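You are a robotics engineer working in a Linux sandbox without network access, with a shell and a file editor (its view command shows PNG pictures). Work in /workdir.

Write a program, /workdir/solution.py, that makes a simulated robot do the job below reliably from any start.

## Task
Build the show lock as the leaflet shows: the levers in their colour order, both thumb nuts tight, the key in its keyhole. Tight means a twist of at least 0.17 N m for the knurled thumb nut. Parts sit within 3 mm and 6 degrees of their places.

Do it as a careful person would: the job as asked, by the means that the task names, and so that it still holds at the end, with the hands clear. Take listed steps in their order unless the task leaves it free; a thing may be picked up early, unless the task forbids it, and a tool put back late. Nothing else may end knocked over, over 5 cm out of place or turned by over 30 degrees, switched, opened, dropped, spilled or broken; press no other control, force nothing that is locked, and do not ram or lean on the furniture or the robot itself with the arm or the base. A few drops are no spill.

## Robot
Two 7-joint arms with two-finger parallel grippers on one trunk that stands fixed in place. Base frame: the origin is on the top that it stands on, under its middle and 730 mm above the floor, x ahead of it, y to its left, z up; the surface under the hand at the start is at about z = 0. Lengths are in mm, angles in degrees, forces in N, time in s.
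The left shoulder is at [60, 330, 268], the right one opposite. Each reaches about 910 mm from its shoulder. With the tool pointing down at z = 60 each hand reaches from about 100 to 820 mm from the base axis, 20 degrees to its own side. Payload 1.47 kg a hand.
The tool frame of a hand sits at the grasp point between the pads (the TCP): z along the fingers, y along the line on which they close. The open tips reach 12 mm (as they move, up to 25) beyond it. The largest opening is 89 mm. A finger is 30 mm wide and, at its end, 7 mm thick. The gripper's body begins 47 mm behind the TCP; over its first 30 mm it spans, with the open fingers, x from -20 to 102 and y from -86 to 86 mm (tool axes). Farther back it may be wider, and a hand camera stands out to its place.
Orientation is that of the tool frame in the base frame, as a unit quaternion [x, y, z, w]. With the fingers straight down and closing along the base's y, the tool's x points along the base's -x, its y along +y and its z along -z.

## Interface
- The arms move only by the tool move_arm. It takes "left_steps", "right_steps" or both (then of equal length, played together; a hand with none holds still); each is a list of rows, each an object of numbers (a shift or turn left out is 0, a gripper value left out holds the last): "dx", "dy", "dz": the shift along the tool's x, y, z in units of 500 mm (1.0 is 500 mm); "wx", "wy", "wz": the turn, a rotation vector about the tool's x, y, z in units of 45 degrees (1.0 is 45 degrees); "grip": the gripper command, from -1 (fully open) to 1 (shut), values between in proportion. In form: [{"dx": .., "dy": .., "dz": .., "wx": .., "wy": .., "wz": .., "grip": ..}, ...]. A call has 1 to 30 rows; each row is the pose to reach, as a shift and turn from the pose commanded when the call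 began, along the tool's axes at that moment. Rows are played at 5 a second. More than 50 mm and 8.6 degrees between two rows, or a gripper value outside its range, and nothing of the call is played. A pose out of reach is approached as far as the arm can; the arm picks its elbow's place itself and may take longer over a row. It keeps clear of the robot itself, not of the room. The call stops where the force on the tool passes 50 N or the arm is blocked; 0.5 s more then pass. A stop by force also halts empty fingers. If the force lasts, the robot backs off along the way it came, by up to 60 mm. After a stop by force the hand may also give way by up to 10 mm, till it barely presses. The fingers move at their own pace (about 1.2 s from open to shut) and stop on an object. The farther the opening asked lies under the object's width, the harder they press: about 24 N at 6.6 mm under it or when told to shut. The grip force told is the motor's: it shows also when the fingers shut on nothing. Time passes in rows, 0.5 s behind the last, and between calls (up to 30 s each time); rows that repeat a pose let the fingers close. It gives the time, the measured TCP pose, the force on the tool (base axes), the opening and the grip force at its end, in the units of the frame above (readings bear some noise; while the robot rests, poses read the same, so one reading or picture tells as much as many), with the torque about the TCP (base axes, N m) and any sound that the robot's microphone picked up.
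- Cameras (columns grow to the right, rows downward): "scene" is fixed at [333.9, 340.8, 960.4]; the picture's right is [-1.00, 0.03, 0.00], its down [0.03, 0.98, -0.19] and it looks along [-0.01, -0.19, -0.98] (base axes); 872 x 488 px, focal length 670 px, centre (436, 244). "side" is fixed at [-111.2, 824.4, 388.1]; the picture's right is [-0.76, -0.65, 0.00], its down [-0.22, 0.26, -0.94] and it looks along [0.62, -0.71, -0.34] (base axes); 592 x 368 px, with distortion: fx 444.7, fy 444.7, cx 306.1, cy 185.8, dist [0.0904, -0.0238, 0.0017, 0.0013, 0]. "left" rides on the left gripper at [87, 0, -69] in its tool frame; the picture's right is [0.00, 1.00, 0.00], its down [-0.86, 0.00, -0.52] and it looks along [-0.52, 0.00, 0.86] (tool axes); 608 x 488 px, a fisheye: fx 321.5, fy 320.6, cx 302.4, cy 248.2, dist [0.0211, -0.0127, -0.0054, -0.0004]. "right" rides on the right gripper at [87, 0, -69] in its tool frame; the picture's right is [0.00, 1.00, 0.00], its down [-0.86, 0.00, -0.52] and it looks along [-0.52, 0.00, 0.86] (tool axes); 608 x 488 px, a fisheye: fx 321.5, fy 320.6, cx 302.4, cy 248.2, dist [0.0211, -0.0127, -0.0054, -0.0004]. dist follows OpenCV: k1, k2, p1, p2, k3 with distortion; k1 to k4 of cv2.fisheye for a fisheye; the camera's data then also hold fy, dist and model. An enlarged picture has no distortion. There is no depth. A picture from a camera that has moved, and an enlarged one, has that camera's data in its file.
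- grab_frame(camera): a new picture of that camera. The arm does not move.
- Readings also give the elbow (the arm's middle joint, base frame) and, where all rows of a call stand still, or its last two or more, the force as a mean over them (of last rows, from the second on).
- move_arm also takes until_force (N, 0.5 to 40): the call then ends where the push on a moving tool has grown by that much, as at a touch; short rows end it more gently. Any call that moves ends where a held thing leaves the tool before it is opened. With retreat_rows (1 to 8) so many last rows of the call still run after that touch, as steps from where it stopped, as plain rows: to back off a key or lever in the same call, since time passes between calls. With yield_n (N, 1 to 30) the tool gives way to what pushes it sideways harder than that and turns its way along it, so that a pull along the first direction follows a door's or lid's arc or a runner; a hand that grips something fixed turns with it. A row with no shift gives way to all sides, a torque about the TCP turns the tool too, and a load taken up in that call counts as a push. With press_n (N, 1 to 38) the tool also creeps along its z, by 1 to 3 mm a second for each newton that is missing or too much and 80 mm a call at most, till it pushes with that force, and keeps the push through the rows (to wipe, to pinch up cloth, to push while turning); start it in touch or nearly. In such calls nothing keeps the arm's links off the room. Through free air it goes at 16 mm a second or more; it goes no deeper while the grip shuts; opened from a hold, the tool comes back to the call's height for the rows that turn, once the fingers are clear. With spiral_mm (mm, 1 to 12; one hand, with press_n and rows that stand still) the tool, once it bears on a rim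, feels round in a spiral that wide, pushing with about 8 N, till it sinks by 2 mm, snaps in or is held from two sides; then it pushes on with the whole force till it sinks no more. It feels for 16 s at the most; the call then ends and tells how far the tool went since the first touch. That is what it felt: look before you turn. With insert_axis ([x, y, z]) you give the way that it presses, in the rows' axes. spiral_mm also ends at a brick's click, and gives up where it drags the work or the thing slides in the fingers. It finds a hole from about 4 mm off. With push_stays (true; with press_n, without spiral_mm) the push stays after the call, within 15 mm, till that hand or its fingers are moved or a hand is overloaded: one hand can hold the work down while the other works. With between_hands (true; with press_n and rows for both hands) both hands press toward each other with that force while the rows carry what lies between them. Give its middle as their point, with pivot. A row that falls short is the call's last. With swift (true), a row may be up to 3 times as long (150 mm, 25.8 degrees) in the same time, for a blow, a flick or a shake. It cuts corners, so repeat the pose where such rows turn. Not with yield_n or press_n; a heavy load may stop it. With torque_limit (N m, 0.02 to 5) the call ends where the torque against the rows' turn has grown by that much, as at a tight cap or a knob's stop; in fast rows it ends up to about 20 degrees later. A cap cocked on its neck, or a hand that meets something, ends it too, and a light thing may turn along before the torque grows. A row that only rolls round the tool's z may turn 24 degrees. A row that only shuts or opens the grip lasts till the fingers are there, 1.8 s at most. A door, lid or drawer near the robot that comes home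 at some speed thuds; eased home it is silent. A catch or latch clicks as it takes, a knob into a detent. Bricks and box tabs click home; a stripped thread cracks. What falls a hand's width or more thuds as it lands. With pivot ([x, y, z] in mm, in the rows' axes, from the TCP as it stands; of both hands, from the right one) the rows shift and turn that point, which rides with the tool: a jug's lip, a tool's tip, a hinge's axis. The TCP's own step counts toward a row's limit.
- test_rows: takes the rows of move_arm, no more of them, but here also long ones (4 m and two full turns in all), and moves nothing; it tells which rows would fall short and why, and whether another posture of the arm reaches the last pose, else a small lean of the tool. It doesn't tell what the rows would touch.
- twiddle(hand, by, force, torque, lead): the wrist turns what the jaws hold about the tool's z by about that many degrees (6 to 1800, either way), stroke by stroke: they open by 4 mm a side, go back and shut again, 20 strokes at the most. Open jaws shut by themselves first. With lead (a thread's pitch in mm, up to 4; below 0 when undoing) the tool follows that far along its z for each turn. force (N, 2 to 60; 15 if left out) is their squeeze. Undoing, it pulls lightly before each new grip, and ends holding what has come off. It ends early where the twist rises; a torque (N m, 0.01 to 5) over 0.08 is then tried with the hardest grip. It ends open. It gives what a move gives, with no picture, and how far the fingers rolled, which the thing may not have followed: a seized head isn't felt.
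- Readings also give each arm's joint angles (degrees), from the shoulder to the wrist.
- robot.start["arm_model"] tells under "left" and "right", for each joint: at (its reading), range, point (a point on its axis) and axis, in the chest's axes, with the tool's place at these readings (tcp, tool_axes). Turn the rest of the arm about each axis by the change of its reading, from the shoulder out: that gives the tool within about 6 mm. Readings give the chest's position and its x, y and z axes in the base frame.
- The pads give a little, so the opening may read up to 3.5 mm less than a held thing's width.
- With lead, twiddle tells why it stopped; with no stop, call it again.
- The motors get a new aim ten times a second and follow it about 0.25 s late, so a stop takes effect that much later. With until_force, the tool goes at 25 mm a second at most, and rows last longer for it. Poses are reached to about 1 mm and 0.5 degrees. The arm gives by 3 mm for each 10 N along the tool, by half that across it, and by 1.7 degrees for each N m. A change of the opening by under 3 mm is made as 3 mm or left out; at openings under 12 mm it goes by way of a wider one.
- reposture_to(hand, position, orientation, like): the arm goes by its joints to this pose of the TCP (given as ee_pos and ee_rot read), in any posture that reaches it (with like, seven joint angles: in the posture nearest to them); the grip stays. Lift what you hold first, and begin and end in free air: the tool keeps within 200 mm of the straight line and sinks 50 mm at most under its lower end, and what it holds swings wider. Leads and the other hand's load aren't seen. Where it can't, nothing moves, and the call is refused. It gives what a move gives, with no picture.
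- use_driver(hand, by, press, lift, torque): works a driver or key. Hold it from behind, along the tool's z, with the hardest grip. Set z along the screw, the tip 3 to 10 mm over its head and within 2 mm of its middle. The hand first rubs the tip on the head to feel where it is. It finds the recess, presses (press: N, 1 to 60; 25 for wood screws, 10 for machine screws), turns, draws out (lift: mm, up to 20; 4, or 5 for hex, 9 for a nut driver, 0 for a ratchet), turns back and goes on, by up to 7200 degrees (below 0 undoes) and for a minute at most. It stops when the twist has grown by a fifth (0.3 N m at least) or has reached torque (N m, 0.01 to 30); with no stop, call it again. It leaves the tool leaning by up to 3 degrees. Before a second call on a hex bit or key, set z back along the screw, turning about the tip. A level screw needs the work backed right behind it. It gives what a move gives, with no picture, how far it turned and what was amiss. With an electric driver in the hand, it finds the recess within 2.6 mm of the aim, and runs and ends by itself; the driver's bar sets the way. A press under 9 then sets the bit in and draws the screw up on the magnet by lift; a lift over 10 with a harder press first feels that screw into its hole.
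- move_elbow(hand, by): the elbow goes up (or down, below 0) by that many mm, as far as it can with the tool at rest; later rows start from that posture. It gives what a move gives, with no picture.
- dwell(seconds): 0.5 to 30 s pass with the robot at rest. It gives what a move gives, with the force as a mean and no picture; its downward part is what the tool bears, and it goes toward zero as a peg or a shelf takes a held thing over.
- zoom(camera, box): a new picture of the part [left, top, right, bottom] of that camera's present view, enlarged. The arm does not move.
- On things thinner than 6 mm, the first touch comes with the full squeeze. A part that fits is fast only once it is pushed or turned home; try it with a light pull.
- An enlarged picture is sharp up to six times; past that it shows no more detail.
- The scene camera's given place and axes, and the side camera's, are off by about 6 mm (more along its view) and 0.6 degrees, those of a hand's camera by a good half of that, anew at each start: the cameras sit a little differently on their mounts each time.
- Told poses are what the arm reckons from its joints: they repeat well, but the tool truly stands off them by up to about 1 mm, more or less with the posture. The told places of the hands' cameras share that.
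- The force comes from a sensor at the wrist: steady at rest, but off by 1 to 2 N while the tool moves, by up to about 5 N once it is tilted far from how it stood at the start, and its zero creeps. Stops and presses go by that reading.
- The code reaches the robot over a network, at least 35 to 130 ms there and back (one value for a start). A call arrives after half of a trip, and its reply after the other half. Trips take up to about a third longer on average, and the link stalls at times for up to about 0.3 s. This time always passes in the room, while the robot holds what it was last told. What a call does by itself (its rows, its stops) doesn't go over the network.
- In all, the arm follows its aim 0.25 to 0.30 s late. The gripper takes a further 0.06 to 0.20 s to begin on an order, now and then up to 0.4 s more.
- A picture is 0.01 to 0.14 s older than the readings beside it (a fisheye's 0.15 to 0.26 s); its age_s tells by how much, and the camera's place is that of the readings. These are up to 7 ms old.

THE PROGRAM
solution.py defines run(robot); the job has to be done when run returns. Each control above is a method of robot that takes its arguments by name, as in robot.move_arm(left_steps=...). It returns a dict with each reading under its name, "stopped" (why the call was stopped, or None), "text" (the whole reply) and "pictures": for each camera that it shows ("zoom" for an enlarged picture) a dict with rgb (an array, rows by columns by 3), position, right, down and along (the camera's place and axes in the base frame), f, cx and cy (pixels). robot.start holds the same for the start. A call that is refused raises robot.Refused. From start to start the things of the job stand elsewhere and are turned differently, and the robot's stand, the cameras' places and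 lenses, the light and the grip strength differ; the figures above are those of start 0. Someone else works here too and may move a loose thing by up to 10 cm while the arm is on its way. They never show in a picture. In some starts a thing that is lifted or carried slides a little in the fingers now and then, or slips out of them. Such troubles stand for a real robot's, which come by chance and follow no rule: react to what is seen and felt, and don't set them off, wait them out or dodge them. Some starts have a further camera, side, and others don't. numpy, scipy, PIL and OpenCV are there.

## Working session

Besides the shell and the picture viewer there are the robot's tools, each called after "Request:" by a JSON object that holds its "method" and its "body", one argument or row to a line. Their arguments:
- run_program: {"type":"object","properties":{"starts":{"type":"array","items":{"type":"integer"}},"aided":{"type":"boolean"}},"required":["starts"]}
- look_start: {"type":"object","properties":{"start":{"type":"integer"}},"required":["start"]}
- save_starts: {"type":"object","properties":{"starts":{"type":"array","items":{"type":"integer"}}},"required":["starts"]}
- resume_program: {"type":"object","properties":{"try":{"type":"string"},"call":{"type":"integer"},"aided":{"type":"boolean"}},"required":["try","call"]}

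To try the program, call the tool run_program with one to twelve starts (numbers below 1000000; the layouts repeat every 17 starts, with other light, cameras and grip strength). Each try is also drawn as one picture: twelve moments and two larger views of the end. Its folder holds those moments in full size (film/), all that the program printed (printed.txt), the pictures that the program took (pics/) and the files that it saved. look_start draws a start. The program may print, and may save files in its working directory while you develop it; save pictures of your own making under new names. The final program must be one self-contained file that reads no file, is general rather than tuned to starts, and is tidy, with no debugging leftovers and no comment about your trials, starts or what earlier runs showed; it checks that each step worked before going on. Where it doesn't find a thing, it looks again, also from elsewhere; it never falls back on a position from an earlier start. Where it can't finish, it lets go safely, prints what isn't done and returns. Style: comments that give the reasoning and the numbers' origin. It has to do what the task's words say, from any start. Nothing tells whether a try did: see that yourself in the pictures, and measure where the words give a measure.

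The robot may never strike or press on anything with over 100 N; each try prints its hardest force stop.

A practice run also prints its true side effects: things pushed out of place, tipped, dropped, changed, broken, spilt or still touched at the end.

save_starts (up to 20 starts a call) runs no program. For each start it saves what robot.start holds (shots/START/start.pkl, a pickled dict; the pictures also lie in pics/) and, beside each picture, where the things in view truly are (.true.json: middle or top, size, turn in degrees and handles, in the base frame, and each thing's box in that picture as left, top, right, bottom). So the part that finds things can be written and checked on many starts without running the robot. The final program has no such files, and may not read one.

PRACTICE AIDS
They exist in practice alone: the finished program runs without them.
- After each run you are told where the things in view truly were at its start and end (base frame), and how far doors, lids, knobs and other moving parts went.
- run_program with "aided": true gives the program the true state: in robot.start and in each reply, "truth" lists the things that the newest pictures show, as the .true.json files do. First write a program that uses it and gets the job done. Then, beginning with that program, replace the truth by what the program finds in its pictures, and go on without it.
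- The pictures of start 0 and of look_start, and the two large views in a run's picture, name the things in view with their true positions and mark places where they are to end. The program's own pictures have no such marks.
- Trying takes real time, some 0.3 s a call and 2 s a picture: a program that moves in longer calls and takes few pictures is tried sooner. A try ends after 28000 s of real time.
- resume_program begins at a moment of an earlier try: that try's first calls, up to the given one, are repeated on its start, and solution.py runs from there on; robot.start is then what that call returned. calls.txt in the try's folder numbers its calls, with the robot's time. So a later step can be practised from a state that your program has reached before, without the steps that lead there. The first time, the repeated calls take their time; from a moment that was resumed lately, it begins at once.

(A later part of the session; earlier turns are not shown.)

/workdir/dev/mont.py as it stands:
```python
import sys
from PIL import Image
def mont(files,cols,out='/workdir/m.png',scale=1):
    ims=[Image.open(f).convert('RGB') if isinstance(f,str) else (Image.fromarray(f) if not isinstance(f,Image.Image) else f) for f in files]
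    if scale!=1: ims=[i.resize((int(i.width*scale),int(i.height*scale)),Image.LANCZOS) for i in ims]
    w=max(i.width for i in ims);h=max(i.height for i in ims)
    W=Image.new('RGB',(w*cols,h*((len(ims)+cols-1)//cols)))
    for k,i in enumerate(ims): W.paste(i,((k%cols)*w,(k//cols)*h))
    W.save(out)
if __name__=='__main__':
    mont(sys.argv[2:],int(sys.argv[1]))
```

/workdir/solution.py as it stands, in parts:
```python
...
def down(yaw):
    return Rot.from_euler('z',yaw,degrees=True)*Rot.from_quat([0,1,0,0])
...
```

```bash
cd /workdir
mkdir -p src; cat > src/10_geometry.py <<'E'
# ---------------------------------------------------------------------------------------
# Poses: 4 x 4 matrices, millimetres and degrees
# ---------------------------------------------------------------------------------------

def pose(x=0.0, y=0.0, z=0.0, yaw=0.0, pitch=0.0, roll=0.0):
    T = np.eye(4)
    T[:3, :3] = Rotation.from_euler("ZYX", [yaw, pitch, roll], degrees=True).as_matrix()
    T[:3, 3] = x, y, z
    return T


def step(v):
    """The pose of a 6-vector: a shift and a rotation vector in degrees."""
    T = np.eye(4)
    T[:3, :3] = cv2.Rodrigues(np.radians(np.asarray(v[3:], float)))[0]
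    T[:3, 3] = v[:3]
    return T


def between(A, B):
    """The 6-vector that leads from A to B, in A's axes."""
    D = inv(A) @ B
    return np.r_[D[:3, 3], Rotation.from_matrix(D[:3, :3]).as_rotvec(degrees=True)]


def apply(T, points):
    return np.asarray(points, float) @ T[:3, :3].T + T[:3, 3]


def raised(T, dz):
    return pose(z=dz) @ T


def yaw_of(T):
    return np.degrees(np.arctan2(T[1, 0], T[0, 0]))


def lean_of(T):
    """Angle between the pose's z axis and straight up."""
    return np.degrees(np.arccos(np.clip(T[2, 2], -1, 1)))


def wrap(angle, period=360.0):
    return (angle + period / 2) % period - period / 2


def downward(x, y, z, yaw, tilt=0.0):
    """Tool pointing down, its camera looking toward yaw; tilt swings the fingers that way."""
    return pose(x, y, z, yaw, pitch=180 - tilt)


E
cat > src/20_shapes.py <<'E'
# ---------------------------------------------------------------------------------------
# Shapes: stacks of prisms, whose edges are matched with the pictures
# ---------------------------------------------------------------------------------------

def arc(x, y, r, a0=0.0, a1=360.0):
    a = np.radians(np.linspace(a0, a1, int(abs(a1 - a0) / 7.5) + 2))
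    return np.c_[x + r * np.cos(a), y + r * np.sin(a)]


def rect(x0, x1, y0, y1, r=0.0):
    return np.vstack([arc(x1 - r, y0 + r, r, -90, 0), arc(x1 - r, y1 - r, r, 0, 90),
                      arc(x0 + r, y1 - r, r, 90, 180), arc(x0 + r, y0 + r, r, 180, 270)])


def outline(*pieces):
    return np.vstack(pieces).astype(float)


def keyhole(x, y, r, width, length):
    """A round hole with a slot that runs toward -y."""
    a = np.degrees(np.arcsin(width / 2 / r))
    return outline(arc(x, y, r, a - 90, 270 - a),
                   [x - width / 2, y - length], [x + width / 2, y - length])


def prism(outer, z0, z1, holes=(), edges="top"):
    """Outlines run anticlockwise; edges names the rims that show well: top, foot, both, none."""
    return dict(outer=outer, holes=holes, z0=z0, z1=z1, edges=edges)


class Shape:
    CELL = 0.25

    def __init__(self, *prisms, spacing=1.0):
        self.prisms = prisms
        corners = np.vstack([p["outer"] for p in prisms])
        self.low = np.r_[corners.min(0), min(p["z0"] for p in prisms)]
        self.high = np.r_[corners.max(0), max(p["z1"] for p in prisms)]
        self.centre = (self.low + self.high) / 2
        self.radius = np.linalg.norm(corners - self.centre[:2], axis=1).max()
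        self.corners = np.vstack([np.c_[p["outer"], np.full(len(p["outer"]), p[z])]
                                  for p in prisms for z in ("z0", "z1")])
        self._sample_edges(spacing)
        self._fill_cells()

    def _sample_edges(self, spacing):
        rows = [np.zeros((0, 9))]
        for p in self.prisms:
            rims = []
            if p["edges"] in ("top", "both"):
                rims += [(p["outer"], p["z1"])] + [(h[::-1], p["z1"]) for h in p["holes"]]
            if p["edges"] in ("foot", "both"):
                rims.append((p["outer"], p["z0"]))
            for line, z in rims:
                sides = np.roll(line, -1, 0) - line
                lengths = np.linalg.norm(sides, axis=1)
                ends = np.cumsum(lengths)
                count = max(12, int(ends[-1] / spacing))
                s = (np.arange(count) + 0.5) * ends[-1] / count
                i = np.searchsorted(ends, s)
                t = sides[i] / lengths[i, None]
                xy = line[i] + t * (s - ends[i] + lengths[i])[:, None]
                flat = np.zeros(count)
                rows.append(np.c_[xy, flat + z, t, flat, t[:, 1], -t[:, 0], flat])
        self.points, self.tangents, self.outward = np.split(np.vstack(rows), 3, axis=1)

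    def _fill_cells(self):
        """For each cell of the plan: the heights between which there is material."""
        self.origin = self.low[:2] - 1
        width, height = ((self.high[:2] + 1 - self.origin) / self.CELL).astype(int) + 1
        self.bottom = np.full((height, width), np.inf, np.float32)
        self.top = np.full((height, width), -np.inf, np.float32)
        for p in self.prisms:
            mask = np.zeros((height, width), np.uint8)
            for line, value in [(p["outer"], 1)] + [(h, 0) for h in p["holes"]]:
                cells = np.round((line - self.origin) / self.CELL * 16).astype(np.int32)
                cv2.fillPoly(mask, [cells], value, shift=4)
            self.bottom[mask > 0] = np.minimum(self.bottom[mask > 0], p["z0"])
            self.top[mask > 0] = np.maximum(self.top[mask > 0], p["z1"])

    def contains(self, points):
        cells = np.round((points[..., :2] - self.origin) / self.CELL).astype(int)
        i = np.clip(cells[..., 1], 0, self.top.shape[0] - 1)
        j = np.clip(cells[..., 0], 0, self.top.shape[1] - 1)
        return (points[..., 2] > self.bottom[i, j]) & (points[..., 2] < self.top[i, j])

    def hides(self, points, eye):
        """Which points this shape hides from the eye (both in the shape's frame)."""
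        rays = eye - points
        rays[np.abs(rays) < 1e-9] = 1e-9
        a, b = (self.low - points) / rays, (self.high - points) / rays
        enter = np.maximum(np.minimum(a, b).max(1), 0)
        leave = np.minimum(np.maximum(a, b).min(1), 1)
        hidden = np.zeros(len(points), bool)
        hit = leave > enter
        t = enter[hit, None] + (leave - enter)[hit, None] * np.linspace(0.01, 0.99, 60)
        hidden[hit] = self.contains(points[hit, None] + t[..., None] * rays[hit, None]).any(1)
        return hidden


E
cat > src/30_vision.py <<'E'
# ---------------------------------------------------------------------------------------
# Pictures: projecting, searching for a shape, fitting it
# ---------------------------------------------------------------------------------------

class View:
    """One picture and its camera; fix is the camera's true pose in the frame of its told one."""

    def __init__(self, picture, fix=np.eye(4), blockers=()):
        self.picture = picture
        self.told = np.eye(4)
        axes = np.array([picture[k] for k in ("right", "down", "along")]).T
        self.told[:3, :3] = Rotation.from_matrix(axes).as_matrix()
        self.told[:3, 3] = picture["position"]
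        self.pose = self.told @ fix
        self.blockers = list(blockers)
        self.image = cv2.GaussianBlur(picture["rgb"].astype(np.float32), (0, 0), 0.8)

    @property
    def eye(self):
        return self.pose[:3, 3]

    def project(self, points):
        p = self.picture
        x, y, z = np.moveaxis((points - self.eye) @ self.pose[:3, :3], -1, 0)
        if p.get("model") == "fisheye":
            r = np.hypot(x, y) + 1e-9
            angle = np.arctan2(r, z)
            scale = angle * np.polyval(np.r_[p["dist"][::-1], 1], angle ** 2) / r
        else:
            scale = 1 / np.maximum(z, 1e-3)
        return np.stack([p["cx"] + p["f"] * scale * x,
                         p["cy"] + p.get("fy", p["f"]) * scale * y], -1)

    def covers(self, uv, margin=4):
        height, width = self.image.shape[:2]
        return ((uv > margin) & (uv < [width - margin, height - margin])).all(-1)

    def colours(self, uv):
        """Colours at an (n, m, 2) array of picture coordinates; pixel centres lie at halves."""
        return cv2.remap(self.image, (uv - 0.5).astype(np.float32), None, cv2.INTER_LINEAR,
                         borderMode=cv2.BORDER_REPLICATE)

    def clear_of(self, points, things):
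        clear = np.ones(len(points), bool)
        for shape, T in things:
            clear &= ~shape.hides(apply(inv(T), points), apply(inv(T), self.eye))
        return clear

    def shows(self, shape, T, others=()):
        """Which of the shape's edge points are in the picture and not hidden."""
        points = apply(T, shape.points + 0.45 * shape.outward + [0, 0, 0.1])
        seen = self.covers(self.project(points))
        seen[seen] = self.clear_of(points[seen], [(shape, T), *others, *self.blockers])
        return seen


def find_edges(view, points, tangents, reach):
    """Looks across each expected edge, reach mm to either side, for the real one.

    Returns the picture's normals (in mm per pixel) and how far off each edge is (mm, or nan).
    """
    uv = view.project(points)
    along = view.project(points + 0.1 * tangents) - uv
    along /= np.linalg.norm(along, axis=1, keepdims=True) + 1e-12
    across = along[:, ::-1] * [1, -1]
    mm = np.linalg.norm(points - view.eye, axis=1, keepdims=True) / view.picture["f"]
    span = max(reach / np.median(mm), 2.5)
    offsets = np.arange(-int(span) - 2, int(span) + 3)
    line = uv[:, None] + offsets[:, None] * across[:, None]
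    profile = sum(view.colours(line + k * along[:, None]) for k in (-2, 0, 2)) / 3
    slope = np.linalg.norm(profile[:, 2:] - profile[:, :-2], axis=2) / 2
    left, middle, right = slope[:, :-2], slope[:, 1:-1], slope[:, 2:]
    # 2.5 grey levels a pixel stand clear of the grain; nearness counts for more than strength.
    peaks = (middle >= left) & (middle > right) & (middle > 2.5)
    merit = peaks * np.sqrt(middle) * np.exp(-(offsets[2:-2] / span) ** 2)
    k = merit.argmax(1)
    a, b, c = (s[np.arange(len(k)), k] for s in (left, middle, right))
    offset = offsets[2:-2][k] + (a - c) / np.minimum(2 * (a - 2 * b + c), -1e-6)
    return across * mm, np.where(peaks.any(1), offset * mm[:, 0], np.nan)


Fit = namedtuple("Fit", "pose score count")


def fit(shape, T, views, freedom, reach=2.5, others=(), prior=None):
    """Moves the shape from pose T until its edges lie on those of the pictures.

    freedom is how far (mm, degrees; the shape's axes) it may plausibly be from prior, or T.
    The score is the share of its visible edge that is found within 0.3 mm or 1.3 pixels.
    """
    prior = T if prior is None else prior
    stiffness = np.diag(1 / np.square(freedom))
    nudges = [step(0.01 * e) for e in np.eye(6)]
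    for n, span in enumerate(np.r_[np.geomspace(reach, 0.5, 7), 0.5, 0.5]):
        if n % 4 == 0:
            seen = [v.shows(shape, T, others) for v in views]
        slopes, misses, limits = [np.zeros((0, 6))], [[]], [[]]
        for view, mask in zip(views, seen):
            if mask.any():
                local = shape.points[mask]
                points = apply(T, local)
                normals, miss = find_edges(view, points, shape.tangents[mask] @ T[:3, :3].T, span)
                uv = view.project(points)
                slopes.append(np.stack([((view.project(apply(T @ d, local)) - uv) * normals).sum(1)
                                        for d in nudges], 1) * 100)
                misses.append(miss)
                limits.append(np.maximum(0.3, 1.3 * np.linalg.norm(normals, axis=1)))
        J, miss, limit = np.vstack(slopes), np.concatenate(misses), np.concatenate(limits)
        found = np.isfinite(miss)
        if found.sum() < 10:
            return Fit(T, 0.0, 0)
        J, miss, move = J[found], miss[found], np.zeros(6)
        for _ in range(4):
            # Neighbouring points err alike, so each counts as a measurement good to 0.4 mm.
            weight = 1 / (1 + ((miss - J @ move) / (0.35 * span)) ** 2) ** 2 / 0.4 ** 2
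            move = np.linalg.solve((J.T * weight) @ J + stiffness,
                                   (J.T * weight) @ miss - stiffness @ between(prior, T))
        T = T @ step(move)
    return Fit(T, (np.abs(miss - J @ move) < limit[found]).sum() / len(found), len(found))


def plan_grid(x, y, z, half_x, half_y, cell):
    gx, gy = np.meshgrid(np.arange(-half_x, half_x, cell), np.arange(-half_y, half_y, cell))
    return np.stack([gx + x, gy + y, np.full_like(gx, z)], -1)


def search(shape, view, poses, spread, best=5):
    """Slides each of the poses (all about one spot) up to spread mm in x and y over the picture.

    The picture is flattened onto the plane of the shape's edges, where a shift of the shape is
    a shift of its image. Edge directions are compared as doubled angles, so that it does not
    matter which side is the brighter. Returns the best few distinct poses.
    """
    cell = np.clip(shape.radius / 70, 0.3, 1.0)
    spot = apply(poses[0], np.r_[shape.centre[:2], np.median(shape.points[:, 2])])
    slant = np.linalg.norm(view.eye[:2] - spot[:2]) / (view.eye[2] - spot[2])
    half = shape.radius + 4 + slant * np.ptp(shape.points[:, 2])
    uv = view.project(plan_grid(*spot, half + spread, half + spread, cell))
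    flat = cv2.GaussianBlur(view.colours(uv), (0, 0), 0.8)
    g = cv2.Sobel(flat, cv2.CV_32F, 1, 0) / 8 + 1j * cv2.Sobel(flat, cv2.CV_32F, 0, 1) / 8
    field = (g ** 2).sum(2) / ((np.abs(g) ** 2).sum(2) + 4.0 ** 2) * view.covers(uv)
    field = cv2.GaussianBlur(np.dstack([field.real, field.imag]).astype(np.float32), (0, 0), 1.2)
    size = int(2 * half / cell)

    def flatten(points):
        rays = points - view.eye
        return ((view.eye + rays * ((spot[2] - view.eye[2]) / rays[:, 2:]))[:, :2]
                - spot[:2] + half) / cell

    results = []
    for T in poses:
        facing = (shape.outward * (apply(inv(T), view.eye) - shape.points)).sum(1) > 0
        use = facing | (shape.points[:, 2] > shape.low[2])
        at = flatten(apply(T, shape.points[use]))
        d = flatten(apply(T, shape.points[use] + 0.1 * shape.tangents[use])) - at
        angle = 2 * np.arctan2(d[:, 1], d[:, 0]) + np.pi
        j, i = np.clip(np.round(at).astype(int), 0, size - 1).T
        template = np.zeros((size, size, 2), np.float32)
        np.add.at(template, (i, j), np.c_[np.cos(angle), np.sin(angle)] / len(i))
        _, value, _, (dx, dy) = cv2.minMaxLoc(cv2.matchTemplate(field, template, cv2.TM_CCORR))
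        results.append((value, pose(dx * cell - spread, dy * cell - spread) @ T))
    chosen = []
    for _, T in sorted(results, key=lambda r: -r[0]):
        if len(chosen) < best and all(np.abs(between(T, U)).max() > 5 for U in chosen):
            chosen.append(T)
    return chosen


E
cat > dev/dims.py <<'E'
"""joint fit of model dimensions + camera fix + per view arm error"""
import sys,pickle,numpy as np,cv2
from numpy.linalg import inv
from collections import namedtuple
from scipy.spatial.transform import Rotation
for f in ('10_geometry','20_shapes','30_vision'): exec(open(f'/workdir/src/{f}.py').read())
from mont import mont
def L(n): return pickle.load(open(f'/workdir/runs/{n}.pkl','rb'))
def overlay(v,things,scale=1,col=((255,0,255),(0,255,255),(255,255,0))):
    im=cv2.resize(v.picture['rgb'],None,fx=scale,fy=scale,interpolation=cv2.INTER_CUBIC)
    for k,(s,T) in enumerate(things):
        m=v.shows(s,T,[t for j,t in enumerate(things) if j!=k])
        for u in v.project(apply(T,s.points[m]))*scale:
            im[int(u[1]),int(u[0])]=col[k%3]; im[int(u[1]),int(u[0])-1]=col[k%3]
    return im
def samples(make,d,ref=None):
    # edge points with the counts of ref so that they can be differenced
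    s=make(d); return s
def refine(make,d,names,views,Ts,freedom=(30,30,30,5,5,5),reach=(2,1.5,1,.7,.5,.5,.4,.4),sig=1.0):
    """each view has its own free pose; dimensions shared"""
    d=dict(d); Ts=list(Ts); pri=list(Ts); d0=dict(d); nv=len(views); nd=len(names)
    for span in reach:
        s=make(d); ds=[]
        for n in names:
            for e in (0.01,-0.01,0.002,-0.002):
                s2=make({**d,n:d[n]+e})
                if len(s2.points)==len(s.points): break
            ds.append((s2.points-s.points)/e)
        JJ=[];M=[]
        for i,(v,T) in enumerate(zip(views,Ts)):
            m=v.shows(s,T); P=apply(T,s.points[m]); nrm,miss=find_edges(v,P,s.tangents[m]@T[:3,:3].T,span); uv=v.project(P)
            J=np.zeros((len(P),6*nv+nd))
            for k in range(6): J[:,6*i+k]=((v.project(apply(T@step(.01*np.eye(6)[k]),s.points[m]))-uv)*nrm).sum(1)*100
            for k in range(nd): J[:,6*nv+k]=((v.project(apply(T,s.points[m]+.01*ds[k][m]))-uv)*nrm).sum(1)*100
            f=np.isfinite(miss); JJ.append(J[f]);M.append(miss[f])
        J=np.vstack(JJ);M=np.concatenate(M); S=np.diag(1/np.square(np.r_[np.tile(freedom,nv),np.full(nd,sig)]))
        off=np.r_[np.concatenate([between(a,b) for a,b in zip(pri,Ts)]),[d[n]-d0[n] for n in names]]
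        mv=np.zeros(J.shape[1])
        for _ in range(5):
            w=1/(1+((M-J@mv)/(.35*span))**2)**2/.2**2
            H=(J.T*w)@J+S; mv=np.linalg.solve(H,(J.T*w)@M-S@off)
        Ts=[T@step(mv[6*i:6*i+6]) for i,T in enumerate(Ts)]
        for k,n in enumerate(names): d[n]+=mv[6*nv+k]
    sd=np.sqrt(np.diag(inv(H)))[6*nv:]
    print('med miss %.3f'%np.median(np.abs(M-J@mv)),' '.join(f'{n}={d[n]:.2f}({sd[k]:.2f})' for k,n in enumerate(names)))
    return d,Ts
E
cat > dev/d_case.py <<'E'
from dims import *
def case(d):
    g=lambda k:d[k]
    X,Y,w,r=g('X'),g('Y'),g('w'),g('r'); x,y=X-w,Y-w; ri=max(r-w,0.5)
    F,W=g('F'),g('W')
    wall=outline([X,g('n0')],[x,g('n0')],arc(x-ri,-y+ri,ri,0,-90),arc(-x+ri,-y+ri,ri,-90,-180),arc(-x+ri,y-ri,ri,180,90),arc(x-ri,y-ri,ri,90,0),
       arc(X-r,Y-r,r,0,90),arc(-X+r,Y-r,r,90,180),arc(-X+r,-Y+r,r,180,270),arc(X-r,-Y+r,r,270,360))
    P=[prism(rect(-g('bx'),g('bx'),-g('by'),g('by')),0,g('B')),prism(rect(-X,X,-Y,Y,r),g('B'),F,edges='foot'),
       prism(wall,F,W),prism(rect(x,X,g('n1'),g('n2')),F,W),
       prism(arc(g('fx'),g('fy'),g('fo')),F,g('fz'),[arc(g('fx'),g('fy'),g('fi'))]),
       prism(outline(arc(g('sx'),g('sy'),g('so'),-72,252),arc(g('sx'),g('sy'),g('si'),247,-67)),F,g('sz')),
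       prism(rect(g('sx')-g('lw'),g('sx')+g('lw'),g('l0'),g('l1')),F,g('lz')),
       prism(arc(g('px'),g('py'),g('pr')),F,g('pz'))]
    for k in 'ab':
        P+=[prism(arc(g(k+'x'),g(k+'y'),g('shr')),F,g('shz')),prism(arc(g(k+'x'),g(k+'y'),3),F,g('stz')-1,edges='none'),prism(arc(g(k+'x'),g(k+'y'),g('str')),F,g('stz'))]
    for k in (-1,1): P.append(prism(arc(g('gx'),g('gy')+k*g('gd'),g('gr')),F,g('gz')))
    return Shape(*P,spacing=0.7)
d=dict(X=64,Y=46,w=3,r=5,F=21,W=44,B=18,bx=85,by=62,n0=-10,n1=14,n2=25,fx=-45,fy=26,fo=9.8,fi=7.8,fz=24,sx=2,sy=-27,so=10.3,si=8.2,sz=24,lw=1.4,l0=-35,l1=-31.3,lz=24,px=-22,py=2,pr=1.9,pz=44,ax=-50,ay=-32,bx_=0,shr=4.6,shz=44,stz=62,str=2.2,gx=4,gy=33,gd=5.5,gr=1.2,gz=33)
d['bx']=85
def make(d):
    e=dict(d); return case2(e)
import re,inspect
src=inspect.getsource(case).replace("for k in 'ab'","for k in 'uv'").replace('def case','def case2'); exec(src)
d.update(ux=-50,uy=-32,vx=50,vy=19)
views=[View(L('003_start0/case_'+n)) for n in ('top','17','107','-73','197','top0','top1','top2','top3')]
s=make(d); Ts=[]
import time
for v in views:
    t=time.time()
    c=search(s,v,[pose(297,143,0,a) for a in np.arange(14,20,.7)],10)
    f=max((fit(s,T,[v],(5,5,5,2,2,2),3) for T in c[:2]),key=lambda f:f.score); Ts.append(f.pose); print(np.round(between(pose(297,143,0,17),f.pose),2),round(f.score,2),f.count,round(time.time()-t,2))
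names=[k for k in d if k not in('X','bx_','ax','ay','stz','F')]
d,Ts=refine(make,d,names,views,Ts,sig=2)
d,Ts=refine(make,d,names,views,Ts,sig=2,reach=(.8,.6,.4,.3,.3))
for T in Ts: print(np.round(between(pose(297,143,0,17),T),2))
s=make(d)
mont([overlay(views[i],[(s,Ts[i])],1.3) for i in (1,3)],2)
E
cd dev; python3 d_case.py
```

```text
[-0.01 -4.58  4.36 -0.64 -0.13 -0.09] 0.63 2416 0.13
[-3.55 -4.81  6.26 -1.11  0.21  0.  ] 0.71 2290 0.13
[ 4.67 -5.07  5.41 -1.7   0.04 -0.1 ] 0.69 2132 0.13
[-2.53  1.02  1.81  0.51  0.22 -0.22] 0.49 2146 0.13
[ 5.37  3.84  5.52  0.04 -1.26  0.07] 0.55 2205 0.13
[-2.71 -5.81  1.17  1.    0.71 -0.41] 0.74 866 0.08
[ 2.02 -5.57  1.54  1.05 -0.9   0.04] 0.75 708 0.07
[-1.84 -4.04  2.92 -0.65  0.24 -0.08] 0.83 727 0.07
[ 0.86 -4.74  5.26 -0.95 -0.93 -0.4 ] 0.92 496 0.07
med miss 0.033 Y=46.00(0.01) w=2.91(0.01) r=5.28(0.04) W=46.69(0.04) B=18.91(0.05) bx=84.81(0.02) by=61.81(0.01) n0=-9.57(0.06) n1=13.62(0.07) n2=25.29(0.05) fx=-44.91(0.02) fy=25.92(0.02) fo=9.55(0.02) fi=7.82(0.02) fz=26.14(0.05) sx=2.03(0.01) sy=-27.03(0.02) so=10.41(0.01) si=8.09(0.02) sz=26.62(0.05) lw=1.32(0.05) l0=-34.83(0.07) l1=-30.96(0.09) lz=25.72(0.09) px=-22.01(0.04) py=1.97(0.04) pr=1.85(0.03) pz=46.44(0.07) shr=4.71(0.01) shz=46.90(0.05) str=1.97(0.02) gx=4.00(0.03) gy=33.00(0.03) gd=5.61(0.03) gr=1.13(0.02) gz=32.89(0.07) ux=-50.04(0.03) uy=-32.09(0.02) vx=50.05(0.03) vy=19.47(0.02)
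med miss 0.031 Y=46.00(0.01) w=2.91(0.01) r=5.27(0.04) W=46.71(0.04) B=18.92(0.05) bx=84.82(0.02) by=61.81(0.01) n0=-9.58(0.07) n1=13.62(0.08) n2=25.29(0.06) fx=-44.89(0.02) fy=25.89(0.02) fo=9.59(0.02) fi=7.78(0.02) fz=26.18(0.06) sx=2.02(0.02) sy=-27.03(0.02) so=10.42(0.02) si=8.09(0.02) sz=26.64(0.05) lw=1.31(0.05) l0=-34.83(0.08) l1=-30.99(0.09) lz=25.76(0.10) px=-22.01(0.04) py=1.97(0.04) pr=1.85(0.03) pz=46.46(0.08) shr=4.71(0.01) shz=46.91(0.05) str=1.98(0.02) gx=4.00(0.03) gy=33.00(0.03) gd=5.61(0.03) gr=1.13(0.02) gz=32.90(0.07) ux=-50.03(0.03) uy=-32.07(0.02) vx=50.05(0.03) vy=19.47(0.02)
[ 0.11 -4.56  4.01  0.15 -0.12 -0.09]
[-2.9  -4.12  3.45  0.1  -0.02 -0.  ]
[ 4.79 -3.31  3.3  -0.07 -0.01 -0.16]
[-2.36  1.9  -0.19  0.77 -0.39  0.25]
[ 4.01  3.59  3.3  -0.17 -0.08  0.18]
[-0.62 -4.94  3.94  0.11 -0.06 -0.18]
[ 1.68 -6.52 -1.98 -0.36  0.28 -0.27]
[-0.21 -4.56  4.89  0.1  -0.06 -0.18]
[-0.19 -4.58  4.67  0.09 -0.14 -0.22]
```

View /workdir/m.png

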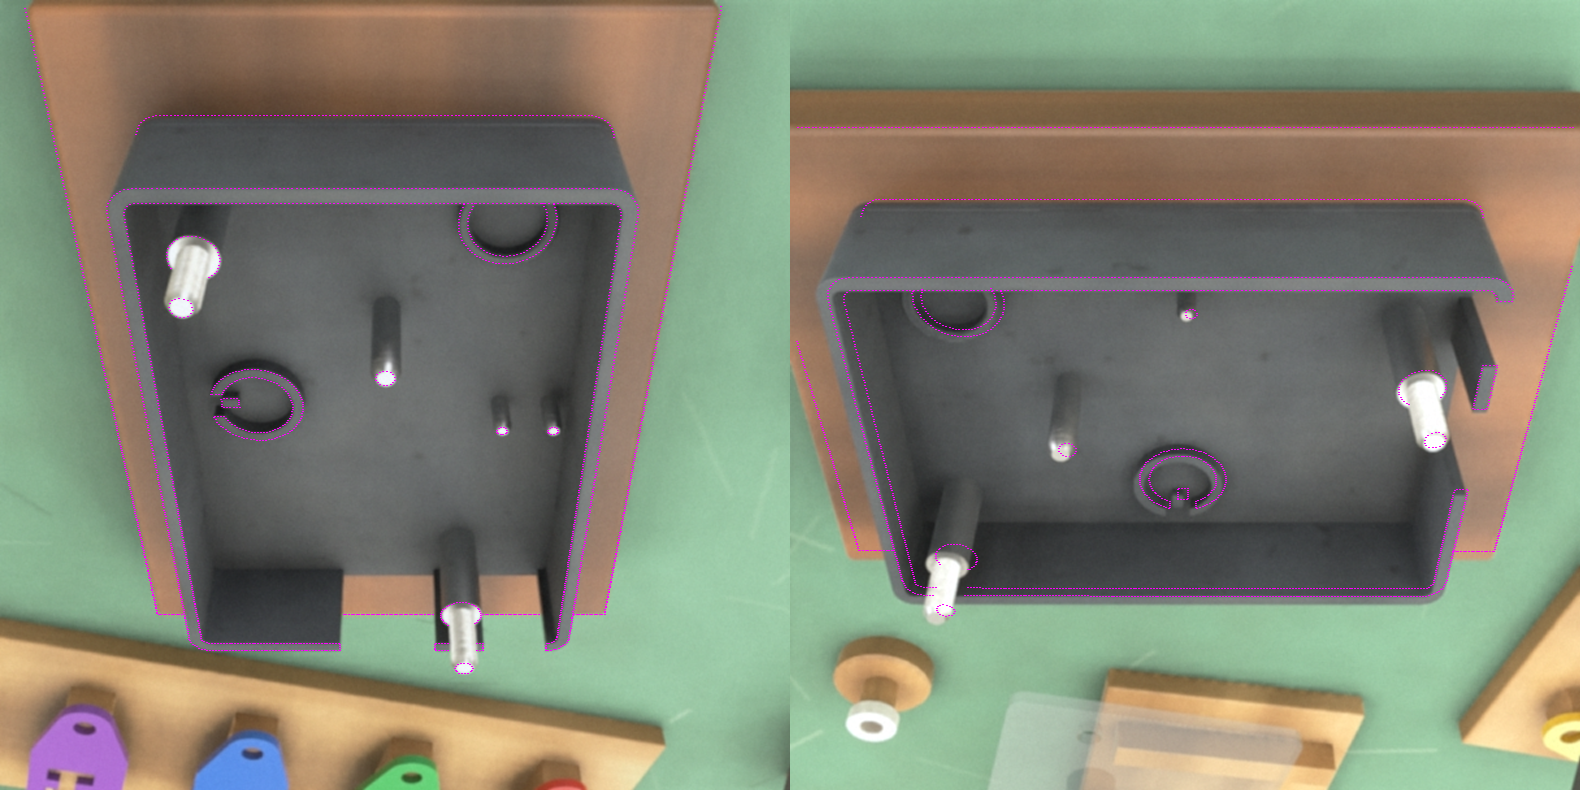

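```bash
cd /workdir/dev; python3 - <<'E'
s=open('d_case.py').read()
s=s.replace("d.update(ux=-50,uy=-32,vx=50,vy=19)","d.update(ux=-50,uy=-32,vx=50,vy=19.5,W=46.7,B=18.9,F=22.5,fz=26,sz=26.5,lz=25.7,pz=46.5,shz=46.9,n0=-9.6,n1=13.6,n2=25.3)")
s=s.replace("c=search(s,v,[pose(297,143,0,a) for a in np.arange(14,20,.7)],10)","c=[search(s,v,[pose(297,143,z,a) for a in np.arange(14,20,.7)],14)[0] for z in (-6,-3,0,3,6)]").replace("for T in c[:2]","for T in c")
s=s.replace("print(np.round(between(pose(297,143,0,17),f.pose),2),round(f.score,2),f.count,round(time.time()-t,2))","print(round(f.score,2),end=' ')")
s=s.replace("for T in Ts: print(np.round(between(pose(297,143,0,17),T),2))\n","""
from scipy.optimize import least_squares
rel=[inv(v.pose)@T for v,T in zip(views,Ts)][:5]
def res(x,w=np.array([1,1,1,5,5,5])): return np.concatenate([between(pose(297,143,0,17)@step(x[6:]),v.told@step(x[:6])@r)*w for v,r in zip(views,rel)])
x=least_squares(res,np.zeros(12)).x; print(np.round(x,2)); print(np.round(res(x,1).reshape(-1,6),2))
pickle.dump(step(x[:6]),open('fix0.pkl','wb'))
""")
s=s[:s.index("s=make(d)\nmont")]
s=s.replace("d,Ts=refine(make,d,names,views,Ts,sig=2)\n","")
open('d_case.py','w').write(s)
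E
python3 d_case.py
cat > d_parts.py <<'E'
from dims import *
fix=pickle.load(open('fix0.pkl','rb'))
out=[]
def do(name,make,d,fixed,files,T0,yaws=(0,),fx=fix,free=(1.5,1.5,1,.3,.3,2),show=0,zs=(0,)):
    views=[View(L('004_start0/'+n),fx) for n in files]; s=make(d); Ts=[]
    for v in views:
        c=[search(s,v,[raised(T0,z)@pose(yaw=a) for a in yaws],8)[0] for z in zs]
        f=max((fit(s,T,[v],(2,2,1,.3,.3,3),1.5) for T in c),key=lambda f:f.score); Ts.append(f.pose)
    print(name,end=': ')
    d,Ts=refine(make,d,[k for k in d if k not in fixed],views,Ts,freedom=free,reach=(1.2,1,.7,.5,.4,.3,.3))
    s=make(d); print('    ',[(np.round(between(T0,T)[:3],1).tolist(),round(fit(s,T,[v],free,.6).score,2)) for T,v in zip(Ts,views)])
    out.append(overlay(views[show],[(s,Ts[show])]))
def bolt(d):
    g=d.get; r=g('nr'); a=np.degrees(np.arcsin((-g('pw')-g('ny'))/r))
    plate=outline([-g('L'),-g('pw')],arc(g('nx'),g('ny'),r,180-a,a),[g('hx'),-g('pw')],[g('hx'),g('pw')],[-g('L'),g('pw')])
    return Shape(prism(plate,0,g('pz'),[rect(g('s0'),g('s1'),-g('sw'),g('sw'),g('sw')-.001)]),prism(rect(g('hx'),g('L'),-g('hw'),g('hw')),0,g('hz'),edges='both'),
        prism(rect(g('tx')-g('ta'),g('tx')+g('ta'),-g('tb'),g('tb')),0,g('tz')),spacing=.5)
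do('bolt',bolt,dict(L=56,pw=8,nr=5,nx=-19.7,ny=-10,hx=18,pz=3,s0=-47.4,s1=-28.5,sw=3.4,hw=11,hz=20,tx=-3,ta=2,tb=2.3,tz=21),['L'],['bolt_0','bolt_1','bolt_2','bolt_3'],pose(237,355,0,2),(-1,0,1),show=2)
def latch(d):
    g=d.get;L_=g('L');b=g('b');t=g('t')
    bar=outline([-L_,-t],[g('tx'),-t],[g('tx'),-b],[g('hx'),-b],[g('hx'),b],[g('tx'),b],[g('tx'),t],[-L_,t])
    head=outline([g('hx'),-g('hw')],[L_,-g('hw')],[L_,g('ty')],[g('bx'),g('hw')],[g('hx'),g('hw')])
    return Shape(prism(bar,0,g('bz')),prism(head,0,g('hz')),spacing=.5)
do('latch',latch,dict(L=51,b=3,t=6,tx=-46,hx=23,hw=7,ty=-5.8,bx=42,bz=10,hz=20),['L'],['latch_0','latch_2','latch_3'],pose(203,405,0,-4),(-1,0,1),show=1)
def lever(d):
    g=d.get; a=g('a'); W=g('W'); r=g('r')
    o=outline(arc(-21,0,g('R'),90+a,270-a),[g('kx'),-W],arc(g('L')-r,-W+r,r,-90,0),arc(g('L')-r,W-r,r,0,90),[g('kx'),W])
    return Shape(prism(o,0,g('z'),[arc(g('hx'),0,g('hr')),rect(g('a0'),g('a1'),g('y0'),g('y1')),rect(g('b0'),g('b1'),g('y0'),g('y1'))]),spacing=.5)
dl=dict(a=20,R=8,W=15,r=3,kx=-3.5,L=29,z=3,hx=-21,hr=3.4,a0=5.5,a1=12,b0=16.8,b1=23.5,y0=-9,y1=5.7)
do('purple',lever,dl,['a','W','z'],['purple_0'],pose(476,96,18,1))
do('red',lever,dl,['a','W','z'],['red_0','red_1','red_2'],pose(473,252,18,1),show=2)
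def foll(d):
    g=d.get;R=g('R');e=g('e');a=np.degrees(np.arcsin(e/R));E=g('E')
    o=outline(arc(0,0,R,a-90,90-a),arc(0,E-e,e,0,180),arc(0,0,R,90+a,270-a),arc(0,e-E,e,180,360))
    return Shape(prism(arc(0,0,g('r0')),0,g('z0'),edges='foot'),prism(o,g('z0'),g('z1'),edges='both'),prism(arc(0,0,g('r1')),g('z1'),g('z2'),[rect(-g('q'),g('q'),-g('q'),g('q'))]),spacing=.4)
do('foll',foll,dict(R=9.5,e=3,E=14,r0=7,z0=7,z1=14,z2=32,r1=7,q=4.2),['E'],['foll_0','foll_2','foll_3'],pose(272,264,0,77),(-2,0,2),show=1)
def nut(d):
    g=d.get
    return Shape(prism(arc(0,0,g('R')),g('z0'),13,[arc(0,0,g('h'))]),spacing=.4)
do('nut',nut,dict(R=11.5,h=3.2,z0=4),['z0'],['nut_0'],pose(195,269,0),free=(1,1,.1,.1,.1,.1))
mont(out,3,scale=0.9)
E
python3 d_parts.py
```

```text
0.99 0.9 0.92 0.88 0.93 0.97 0.99 0.97 0.98 med miss 0.030 Y=46.00(0.01) w=2.91(0.01) r=5.26(0.04) W=46.70(0.04) B=19.04(0.04) bx=84.75(0.01) by=61.77(0.01) n0=-9.59(0.06) n1=13.62(0.08) n2=25.31(0.05) fx=-44.85(0.02) fy=25.93(0.02) fo=9.60(0.02) fi=7.76(0.02) fz=26.20(0.05) sx=2.02(0.01) sy=-27.03(0.01) so=10.41(0.01) si=8.10(0.01) sz=26.66(0.04) lw=1.28(0.04) l0=-34.74(0.06) l1=-31.16(0.07) lz=25.82(0.10) px=-22.01(0.04) py=1.97(0.03) pr=1.84(0.02) pz=46.46(0.07) shr=4.70(0.01) shz=46.92(0.05) str=1.98(0.02) gx=4.00(0.03) gy=33.01(0.03) gd=5.61(0.03) gr=1.13(0.02) gz=32.90(0.06) ux=-50.05(0.02) uy=-32.07(0.02) vx=50.05(0.02) vy=19.47(0.02)
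[ 5.    0.16  4.87 -0.02 -0.2   0.09  0.5  -0.25 -0.36 -0.04 -0.07 -0.18]
[[-0.16 -0.17 -0.44  0.   -0.07  0.  ]
 [-0.13  0.24  0.28  0.05  0.05 -0.02]
 [ 0.2   0.18  0.12 -0.02 -0.04 -0.17]
 [-0.12 -0.   -0.03  0.01  0.04  0.02]
 [ 0.22 -0.25  0.08 -0.03  0.01  0.17]]
bolt: med miss 0.024 pw=8.00(0.01) nr=4.96(0.13) nx=-19.98(0.06) ny=-9.97(0.16) hx=18.55(0.05) pz=3.57(0.04) s0=-47.48(0.05) s1=-28.52(0.04) sw=3.50(0.02) hw=10.81(0.02) hz=20.57(0.04) tx=-2.93(0.06) ta=2.06(0.03) tb=2.35(0.03) tz=21.49(0.06)
     [([0.0, 0.3, -1.3], np.float64(1.0)), ([-0.1, 0.2, -1.7], np.float64(0.99)), ([0.5, -0.6, -1.5], np.float64(0.99)), ([-0.7, -0.9, -2.5], np.float64(0.98))]
latch: med miss 0.028 b=2.85(0.01) t=5.80(0.03) tx=-46.20(0.06) hx=22.92(0.11) hw=6.70(0.02) ty=-5.17(0.17) bx=40.94(0.14) bz=9.70(0.47) hz=19.97(0.47)
     [([-0.1, -0.7, -1.2], np.float64(1.0)), ([0.7, 0.9, -1.5], np.float64(0.75)), ([-0.6, -1.0, -3.7], np.float64(0.98))]
purple: med miss 0.009 R=8.48(0.07) r=3.13(0.17) kx=-4.51(0.13) L=28.94(0.12) hx=-20.98(0.10) hr=3.47(0.03) a0=4.52(0.11) a1=11.44(0.11) b0=16.48(0.12) b1=23.41(0.12) y0=-9.12(0.05) y1=5.65(0.05)
     [([-1.4, -1.7, 0.7], np.float64(0.97))]
red: med miss 0.013 R=8.46(0.04) r=3.11(0.11) kx=-4.48(0.10) L=28.96(0.10) hx=-20.99(0.07) hr=3.48(0.02) a0=4.51(0.08) a1=11.44(0.09) b0=16.50(0.09) b1=23.44(0.10) y0=-9.20(0.03) y1=5.67(0.03)
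     [([-0.8, -0.4, 0.3], np.float64(0.91)), ([-0.5, -0.2, -0.6], np.float64(0.91)), ([-0.6, -0.2, -0.0], np.float64(0.92))]
foll: med miss 0.028 R=9.45(0.02) e=3.04(0.01) r0=6.94(0.04) z0=8.69(0.07) z1=15.53(0.08) z2=33.07(0.12) r1=6.63(0.03) q=4.04(0.02)
     [([0.0, -0.2, 1.7], np.float64(0.98)), ([1.5, -0.8, 1.1], np.float64(0.71)), ([-1.2, -0.6, 1.0], np.float64(0.75))]
nut: med miss 0.013 R=11.50(0.02) h=3.30(0.03)
     [([-0.3, -0.4, 0.3], np.float64(0.98))]
```

View /workdir/m.png

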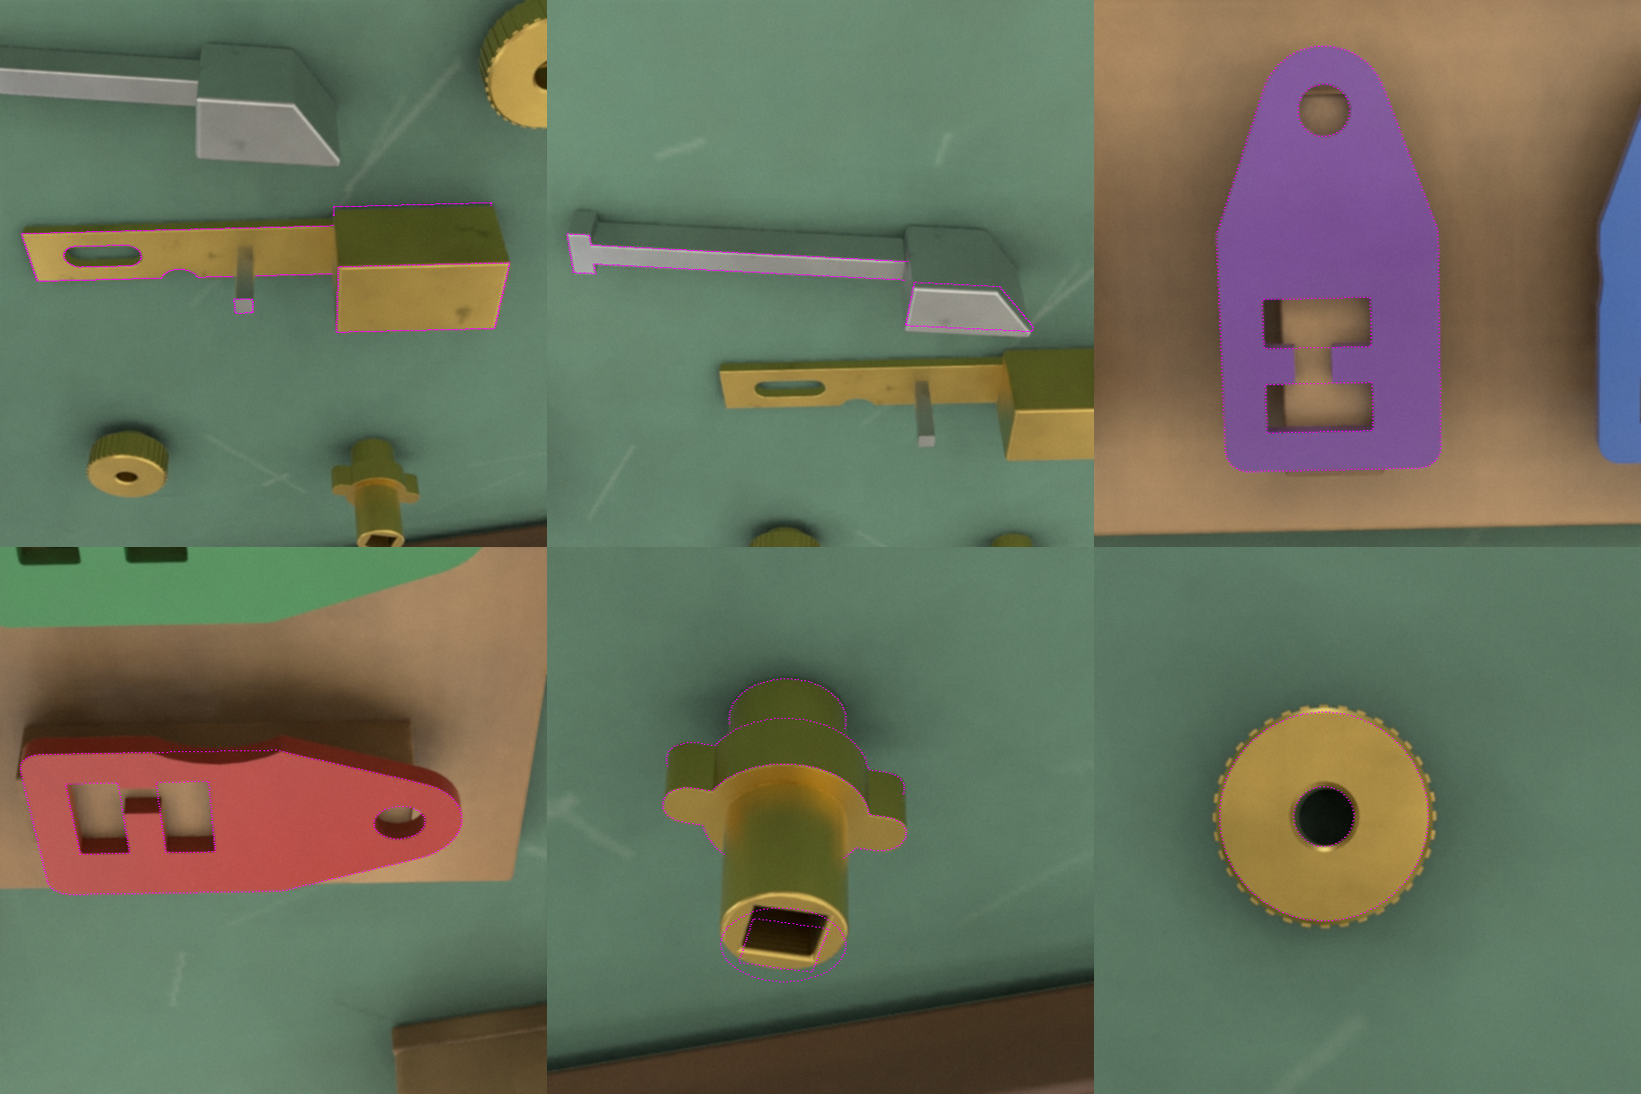

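```bash
cd /workdir
cd dev; python3 - <<'E'
s=open('d_parts.py').read()
import re
s=re.sub(r"\ndo\(.*","",s).replace("mont(out,3,scale=0.9)","")
s+='''
do('latch',latch,dict(L=51,b=3,t=6,tx=-46,hx=23,hw=7,ty=-5.8,bx=42,bz=8,hz=20),['L','hz'],['latch_0','latch_2','latch_3'],pose(203,405,0,-4),(-1,0,1),show=1)
do('foll',foll,dict(R=9.5,e=3,E=14,r0=7,z0=10,z1=17,z2=32,r1=6.7,q=4.2),['E','z2'],['foll_0','foll_2','foll_3'],pose(272,264,0,77),(-2,0,2),show=1)
def sleeve(d):
    g=d.get;R=g('R');r=g('r');w=g('w');A=np.degrees(np.arcsin(w/R));a=np.degrees(np.arcsin(w/r))
    return Shape(prism(outline(arc(0,0,R,A-90,270-A),arc(0,0,r,270-a,a-90)),0,g('z'),edges='both'),spacing=.4)
I=np.eye(4)
do('sleeve',sleeve,dict(R=7.5,r=3.9,w=2.3,z=23.4),['z'],['sleeve_1','sleeve_2'],pose(98,82,0,-179),(-2,0,2),fx=I,free=(4,4,4,.4,.4,2),zs=(-4,0,4))
def collar(d):
    g=d.get
    return Shape(prism(arc(0,0,g('R')),0,g('z'),[arc(0,0,g('r'))],edges='both'),prism(arc(0,0,g('S')),-18,g('sz'),edges='both'),prism(arc(0,0,5),-18,0,edges='none'),spacing=.4)
do('collar',collar,dict(R=7.3,r=3.5,z=5,S=15,sz=-10),['S'],['collar_0','collar_1'],pose(249,-11,18),fx=I,free=(4,4,4,.4,.4,.1),zs=(-4,0,4),show=1)
def cover(d):
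    g=d.get
    return Shape(prism(rect(-64,64,-g('Y'),g('Y'),g('r')),0,g('t'),[arc(g('fx'),g('fy'),g('fr')),arc(g('ux'),g('uy'),g('sr')),arc(g('vx'),g('vy'),g('sr')),keyhole(g('kx'),g('ky'),g('kr'),g('kw'),g('kl'))],edges='both'),
       prism(arc(g('x'),g('y'),g('r0')),g('t'),g('z1'),edges='foot'),prism(arc(g('x'),g('y'),g('r1')),g('z1'),g('z2'),edges='both'),spacing=.5)
do('cover',cover,dict(Y=46,r=5,t=4,fx=-45,fy=26,fr=8,ux=-50,uy=-32,vx=50,vy=19.5,sr=3.8,kx=2,ky=-27,kr=4.2,kw=4.8,kl=13,x=-4,y=10,r0=7,r1=8.5,z1=19,z2=23),[],['cover_0','cover_1','cover_2'],pose(335,-47,18,93),(-1,0,1),fx=I,free=(4,4,4,.4,.4,2),zs=(-6,-4,-2,0,2,4,6),show=1)
def block(d):
    g=d.get
    return Shape(prism(rect(-g('X'),g('X'),-g('X'),g('X'),g('r')),0,g('z'),[keyhole(0,g('y'),g('kr'),g('kw'),g('kl'))]),spacing=.5)
do('block',block,dict(X=22,r=3,z=30,y=4,kr=3.7,kw=3.5,kl=11.7),['z'],['key_0','key_1','key_2','key_3'],pose(420,353,0,-74),(-1,0,1),show=2)
def key(d):
    g=d.get
    return Shape(prism(arc(0,0,g('R')),-2,2,[arc(0,0,g('r'))]),spacing=.5)
for n,rl in (('key_2',1),('key_3',-1)):
    v=View(L('004_start0/'+n),fix); s=key(dict(R=13,r=5.5)); B=pose(420,353,0,-74)
    f=max((fit(s,B@pose(0,y,z,pitch=90*sg),[v],(2,2,.3,1,1,.1),2) for y in (1,3,5) for z in (69,71,73) for sg in(1,-1) if (apply(inv(B),v.eye)[0]*sg>0)),key=lambda f:f.score)
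    d,Ts=refine(key,dict(R=13,r=5.5),['R','r'],[v],[f.pose],freedom=(2,2,.1,.5,.5,.1)); print(np.round(apply(inv(B),Ts[0][:3,3]),2),f.score)
mont(out,3,scale=0.8)
'''
open('d_parts2.py','w').write(s)
E
python3 d_parts2.py | sed 's/np.float64//g'
```

```text
latch: med miss 0.028 b=2.86(0.01) t=5.81(0.03) tx=-46.17(0.05) hx=23.13(0.09) hw=6.68(0.02) ty=-5.14(0.13) bx=41.03(0.12) bz=7.93(0.08)
     [([-0.3, -0.7, -0.4], (1.0)), ([0.3, -0.4, -1.0], (1.0)), ([-0.6, -1.0, -2.6], (1.0))]
foll: med miss 0.035 R=9.47(0.02) e=3.04(0.01) r0=6.51(0.08) z0=9.33(0.07) z1=16.18(0.05) r1=6.78(0.02) q=4.05(0.02)
     [([0.1, -0.2, 0.7], (0.97)), ([1.2, -0.8, 0.2], (0.91)), ([-0.9, -0.6, 0.1], (0.94))]
sleeve: med miss 0.019 R=7.63(0.05) r=3.89(0.03) w=2.34(0.04)
     [([0.5, -6.9, -4.4], (0.99)), ([4.2, 0.2, -5.0], (1.0))]
collar: med miss 0.021 R=7.55(0.02) r=3.42(0.02) z=4.50(0.08) sz=-11.00(0.06)
     [([-1.5, 2.7, -3.0], (0.91)), ([2.2, 1.9, -1.7], (0.94))]
cover: med miss 0.021 Y=46.04(0.01) r=5.14(0.06) t=3.95(0.02) fx=-45.09(0.03) fy=26.07(0.03) fr=7.80(0.02) ux=-50.04(0.03) uy=-32.06(0.04) vx=50.02(0.03) vy=19.56(0.03) sr=3.72(0.02) kx=1.98(0.02) ky=-26.99(0.04) kr=4.21(0.03) kw=5.13(0.04) kl=12.56(0.08) x=-4.04(0.03) y=10.08(0.03) r0=7.00(1.00) r1=8.47(0.01) z1=18.60(0.09) z2=22.04(0.03)
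     [([1.2, -0.7, -3.0], (0.96)), ([1.4, -3.8, -1.7], (0.97)), ([2.4, -0.2, -2.0], (0.95))]
block: med miss 0.008 X=22.00(0.06) r=3.19(0.07) y=3.85(0.05) kr=3.61(0.03) kw=3.65(0.05) kl=12.35(0.07)
     [([-0.1, -0.3, 0.9], (0.92)), ([0.7, -0.3, 0.1], (0.94)), ([0.7, -0.2, -0.3], (0.95)), ([0.5, -0.7, -0.5], (0.94))]
med miss 0.064 R=12.57(0.04) r=4.95(0.09)
[ 0.17  1.95 70.98] 0.6422413793103449
med miss 0.058 R=12.66(0.04) r=4.56(0.12)
[-5.000e-02  1.300e+00  6.981e+01] 0.6163793103448276
```

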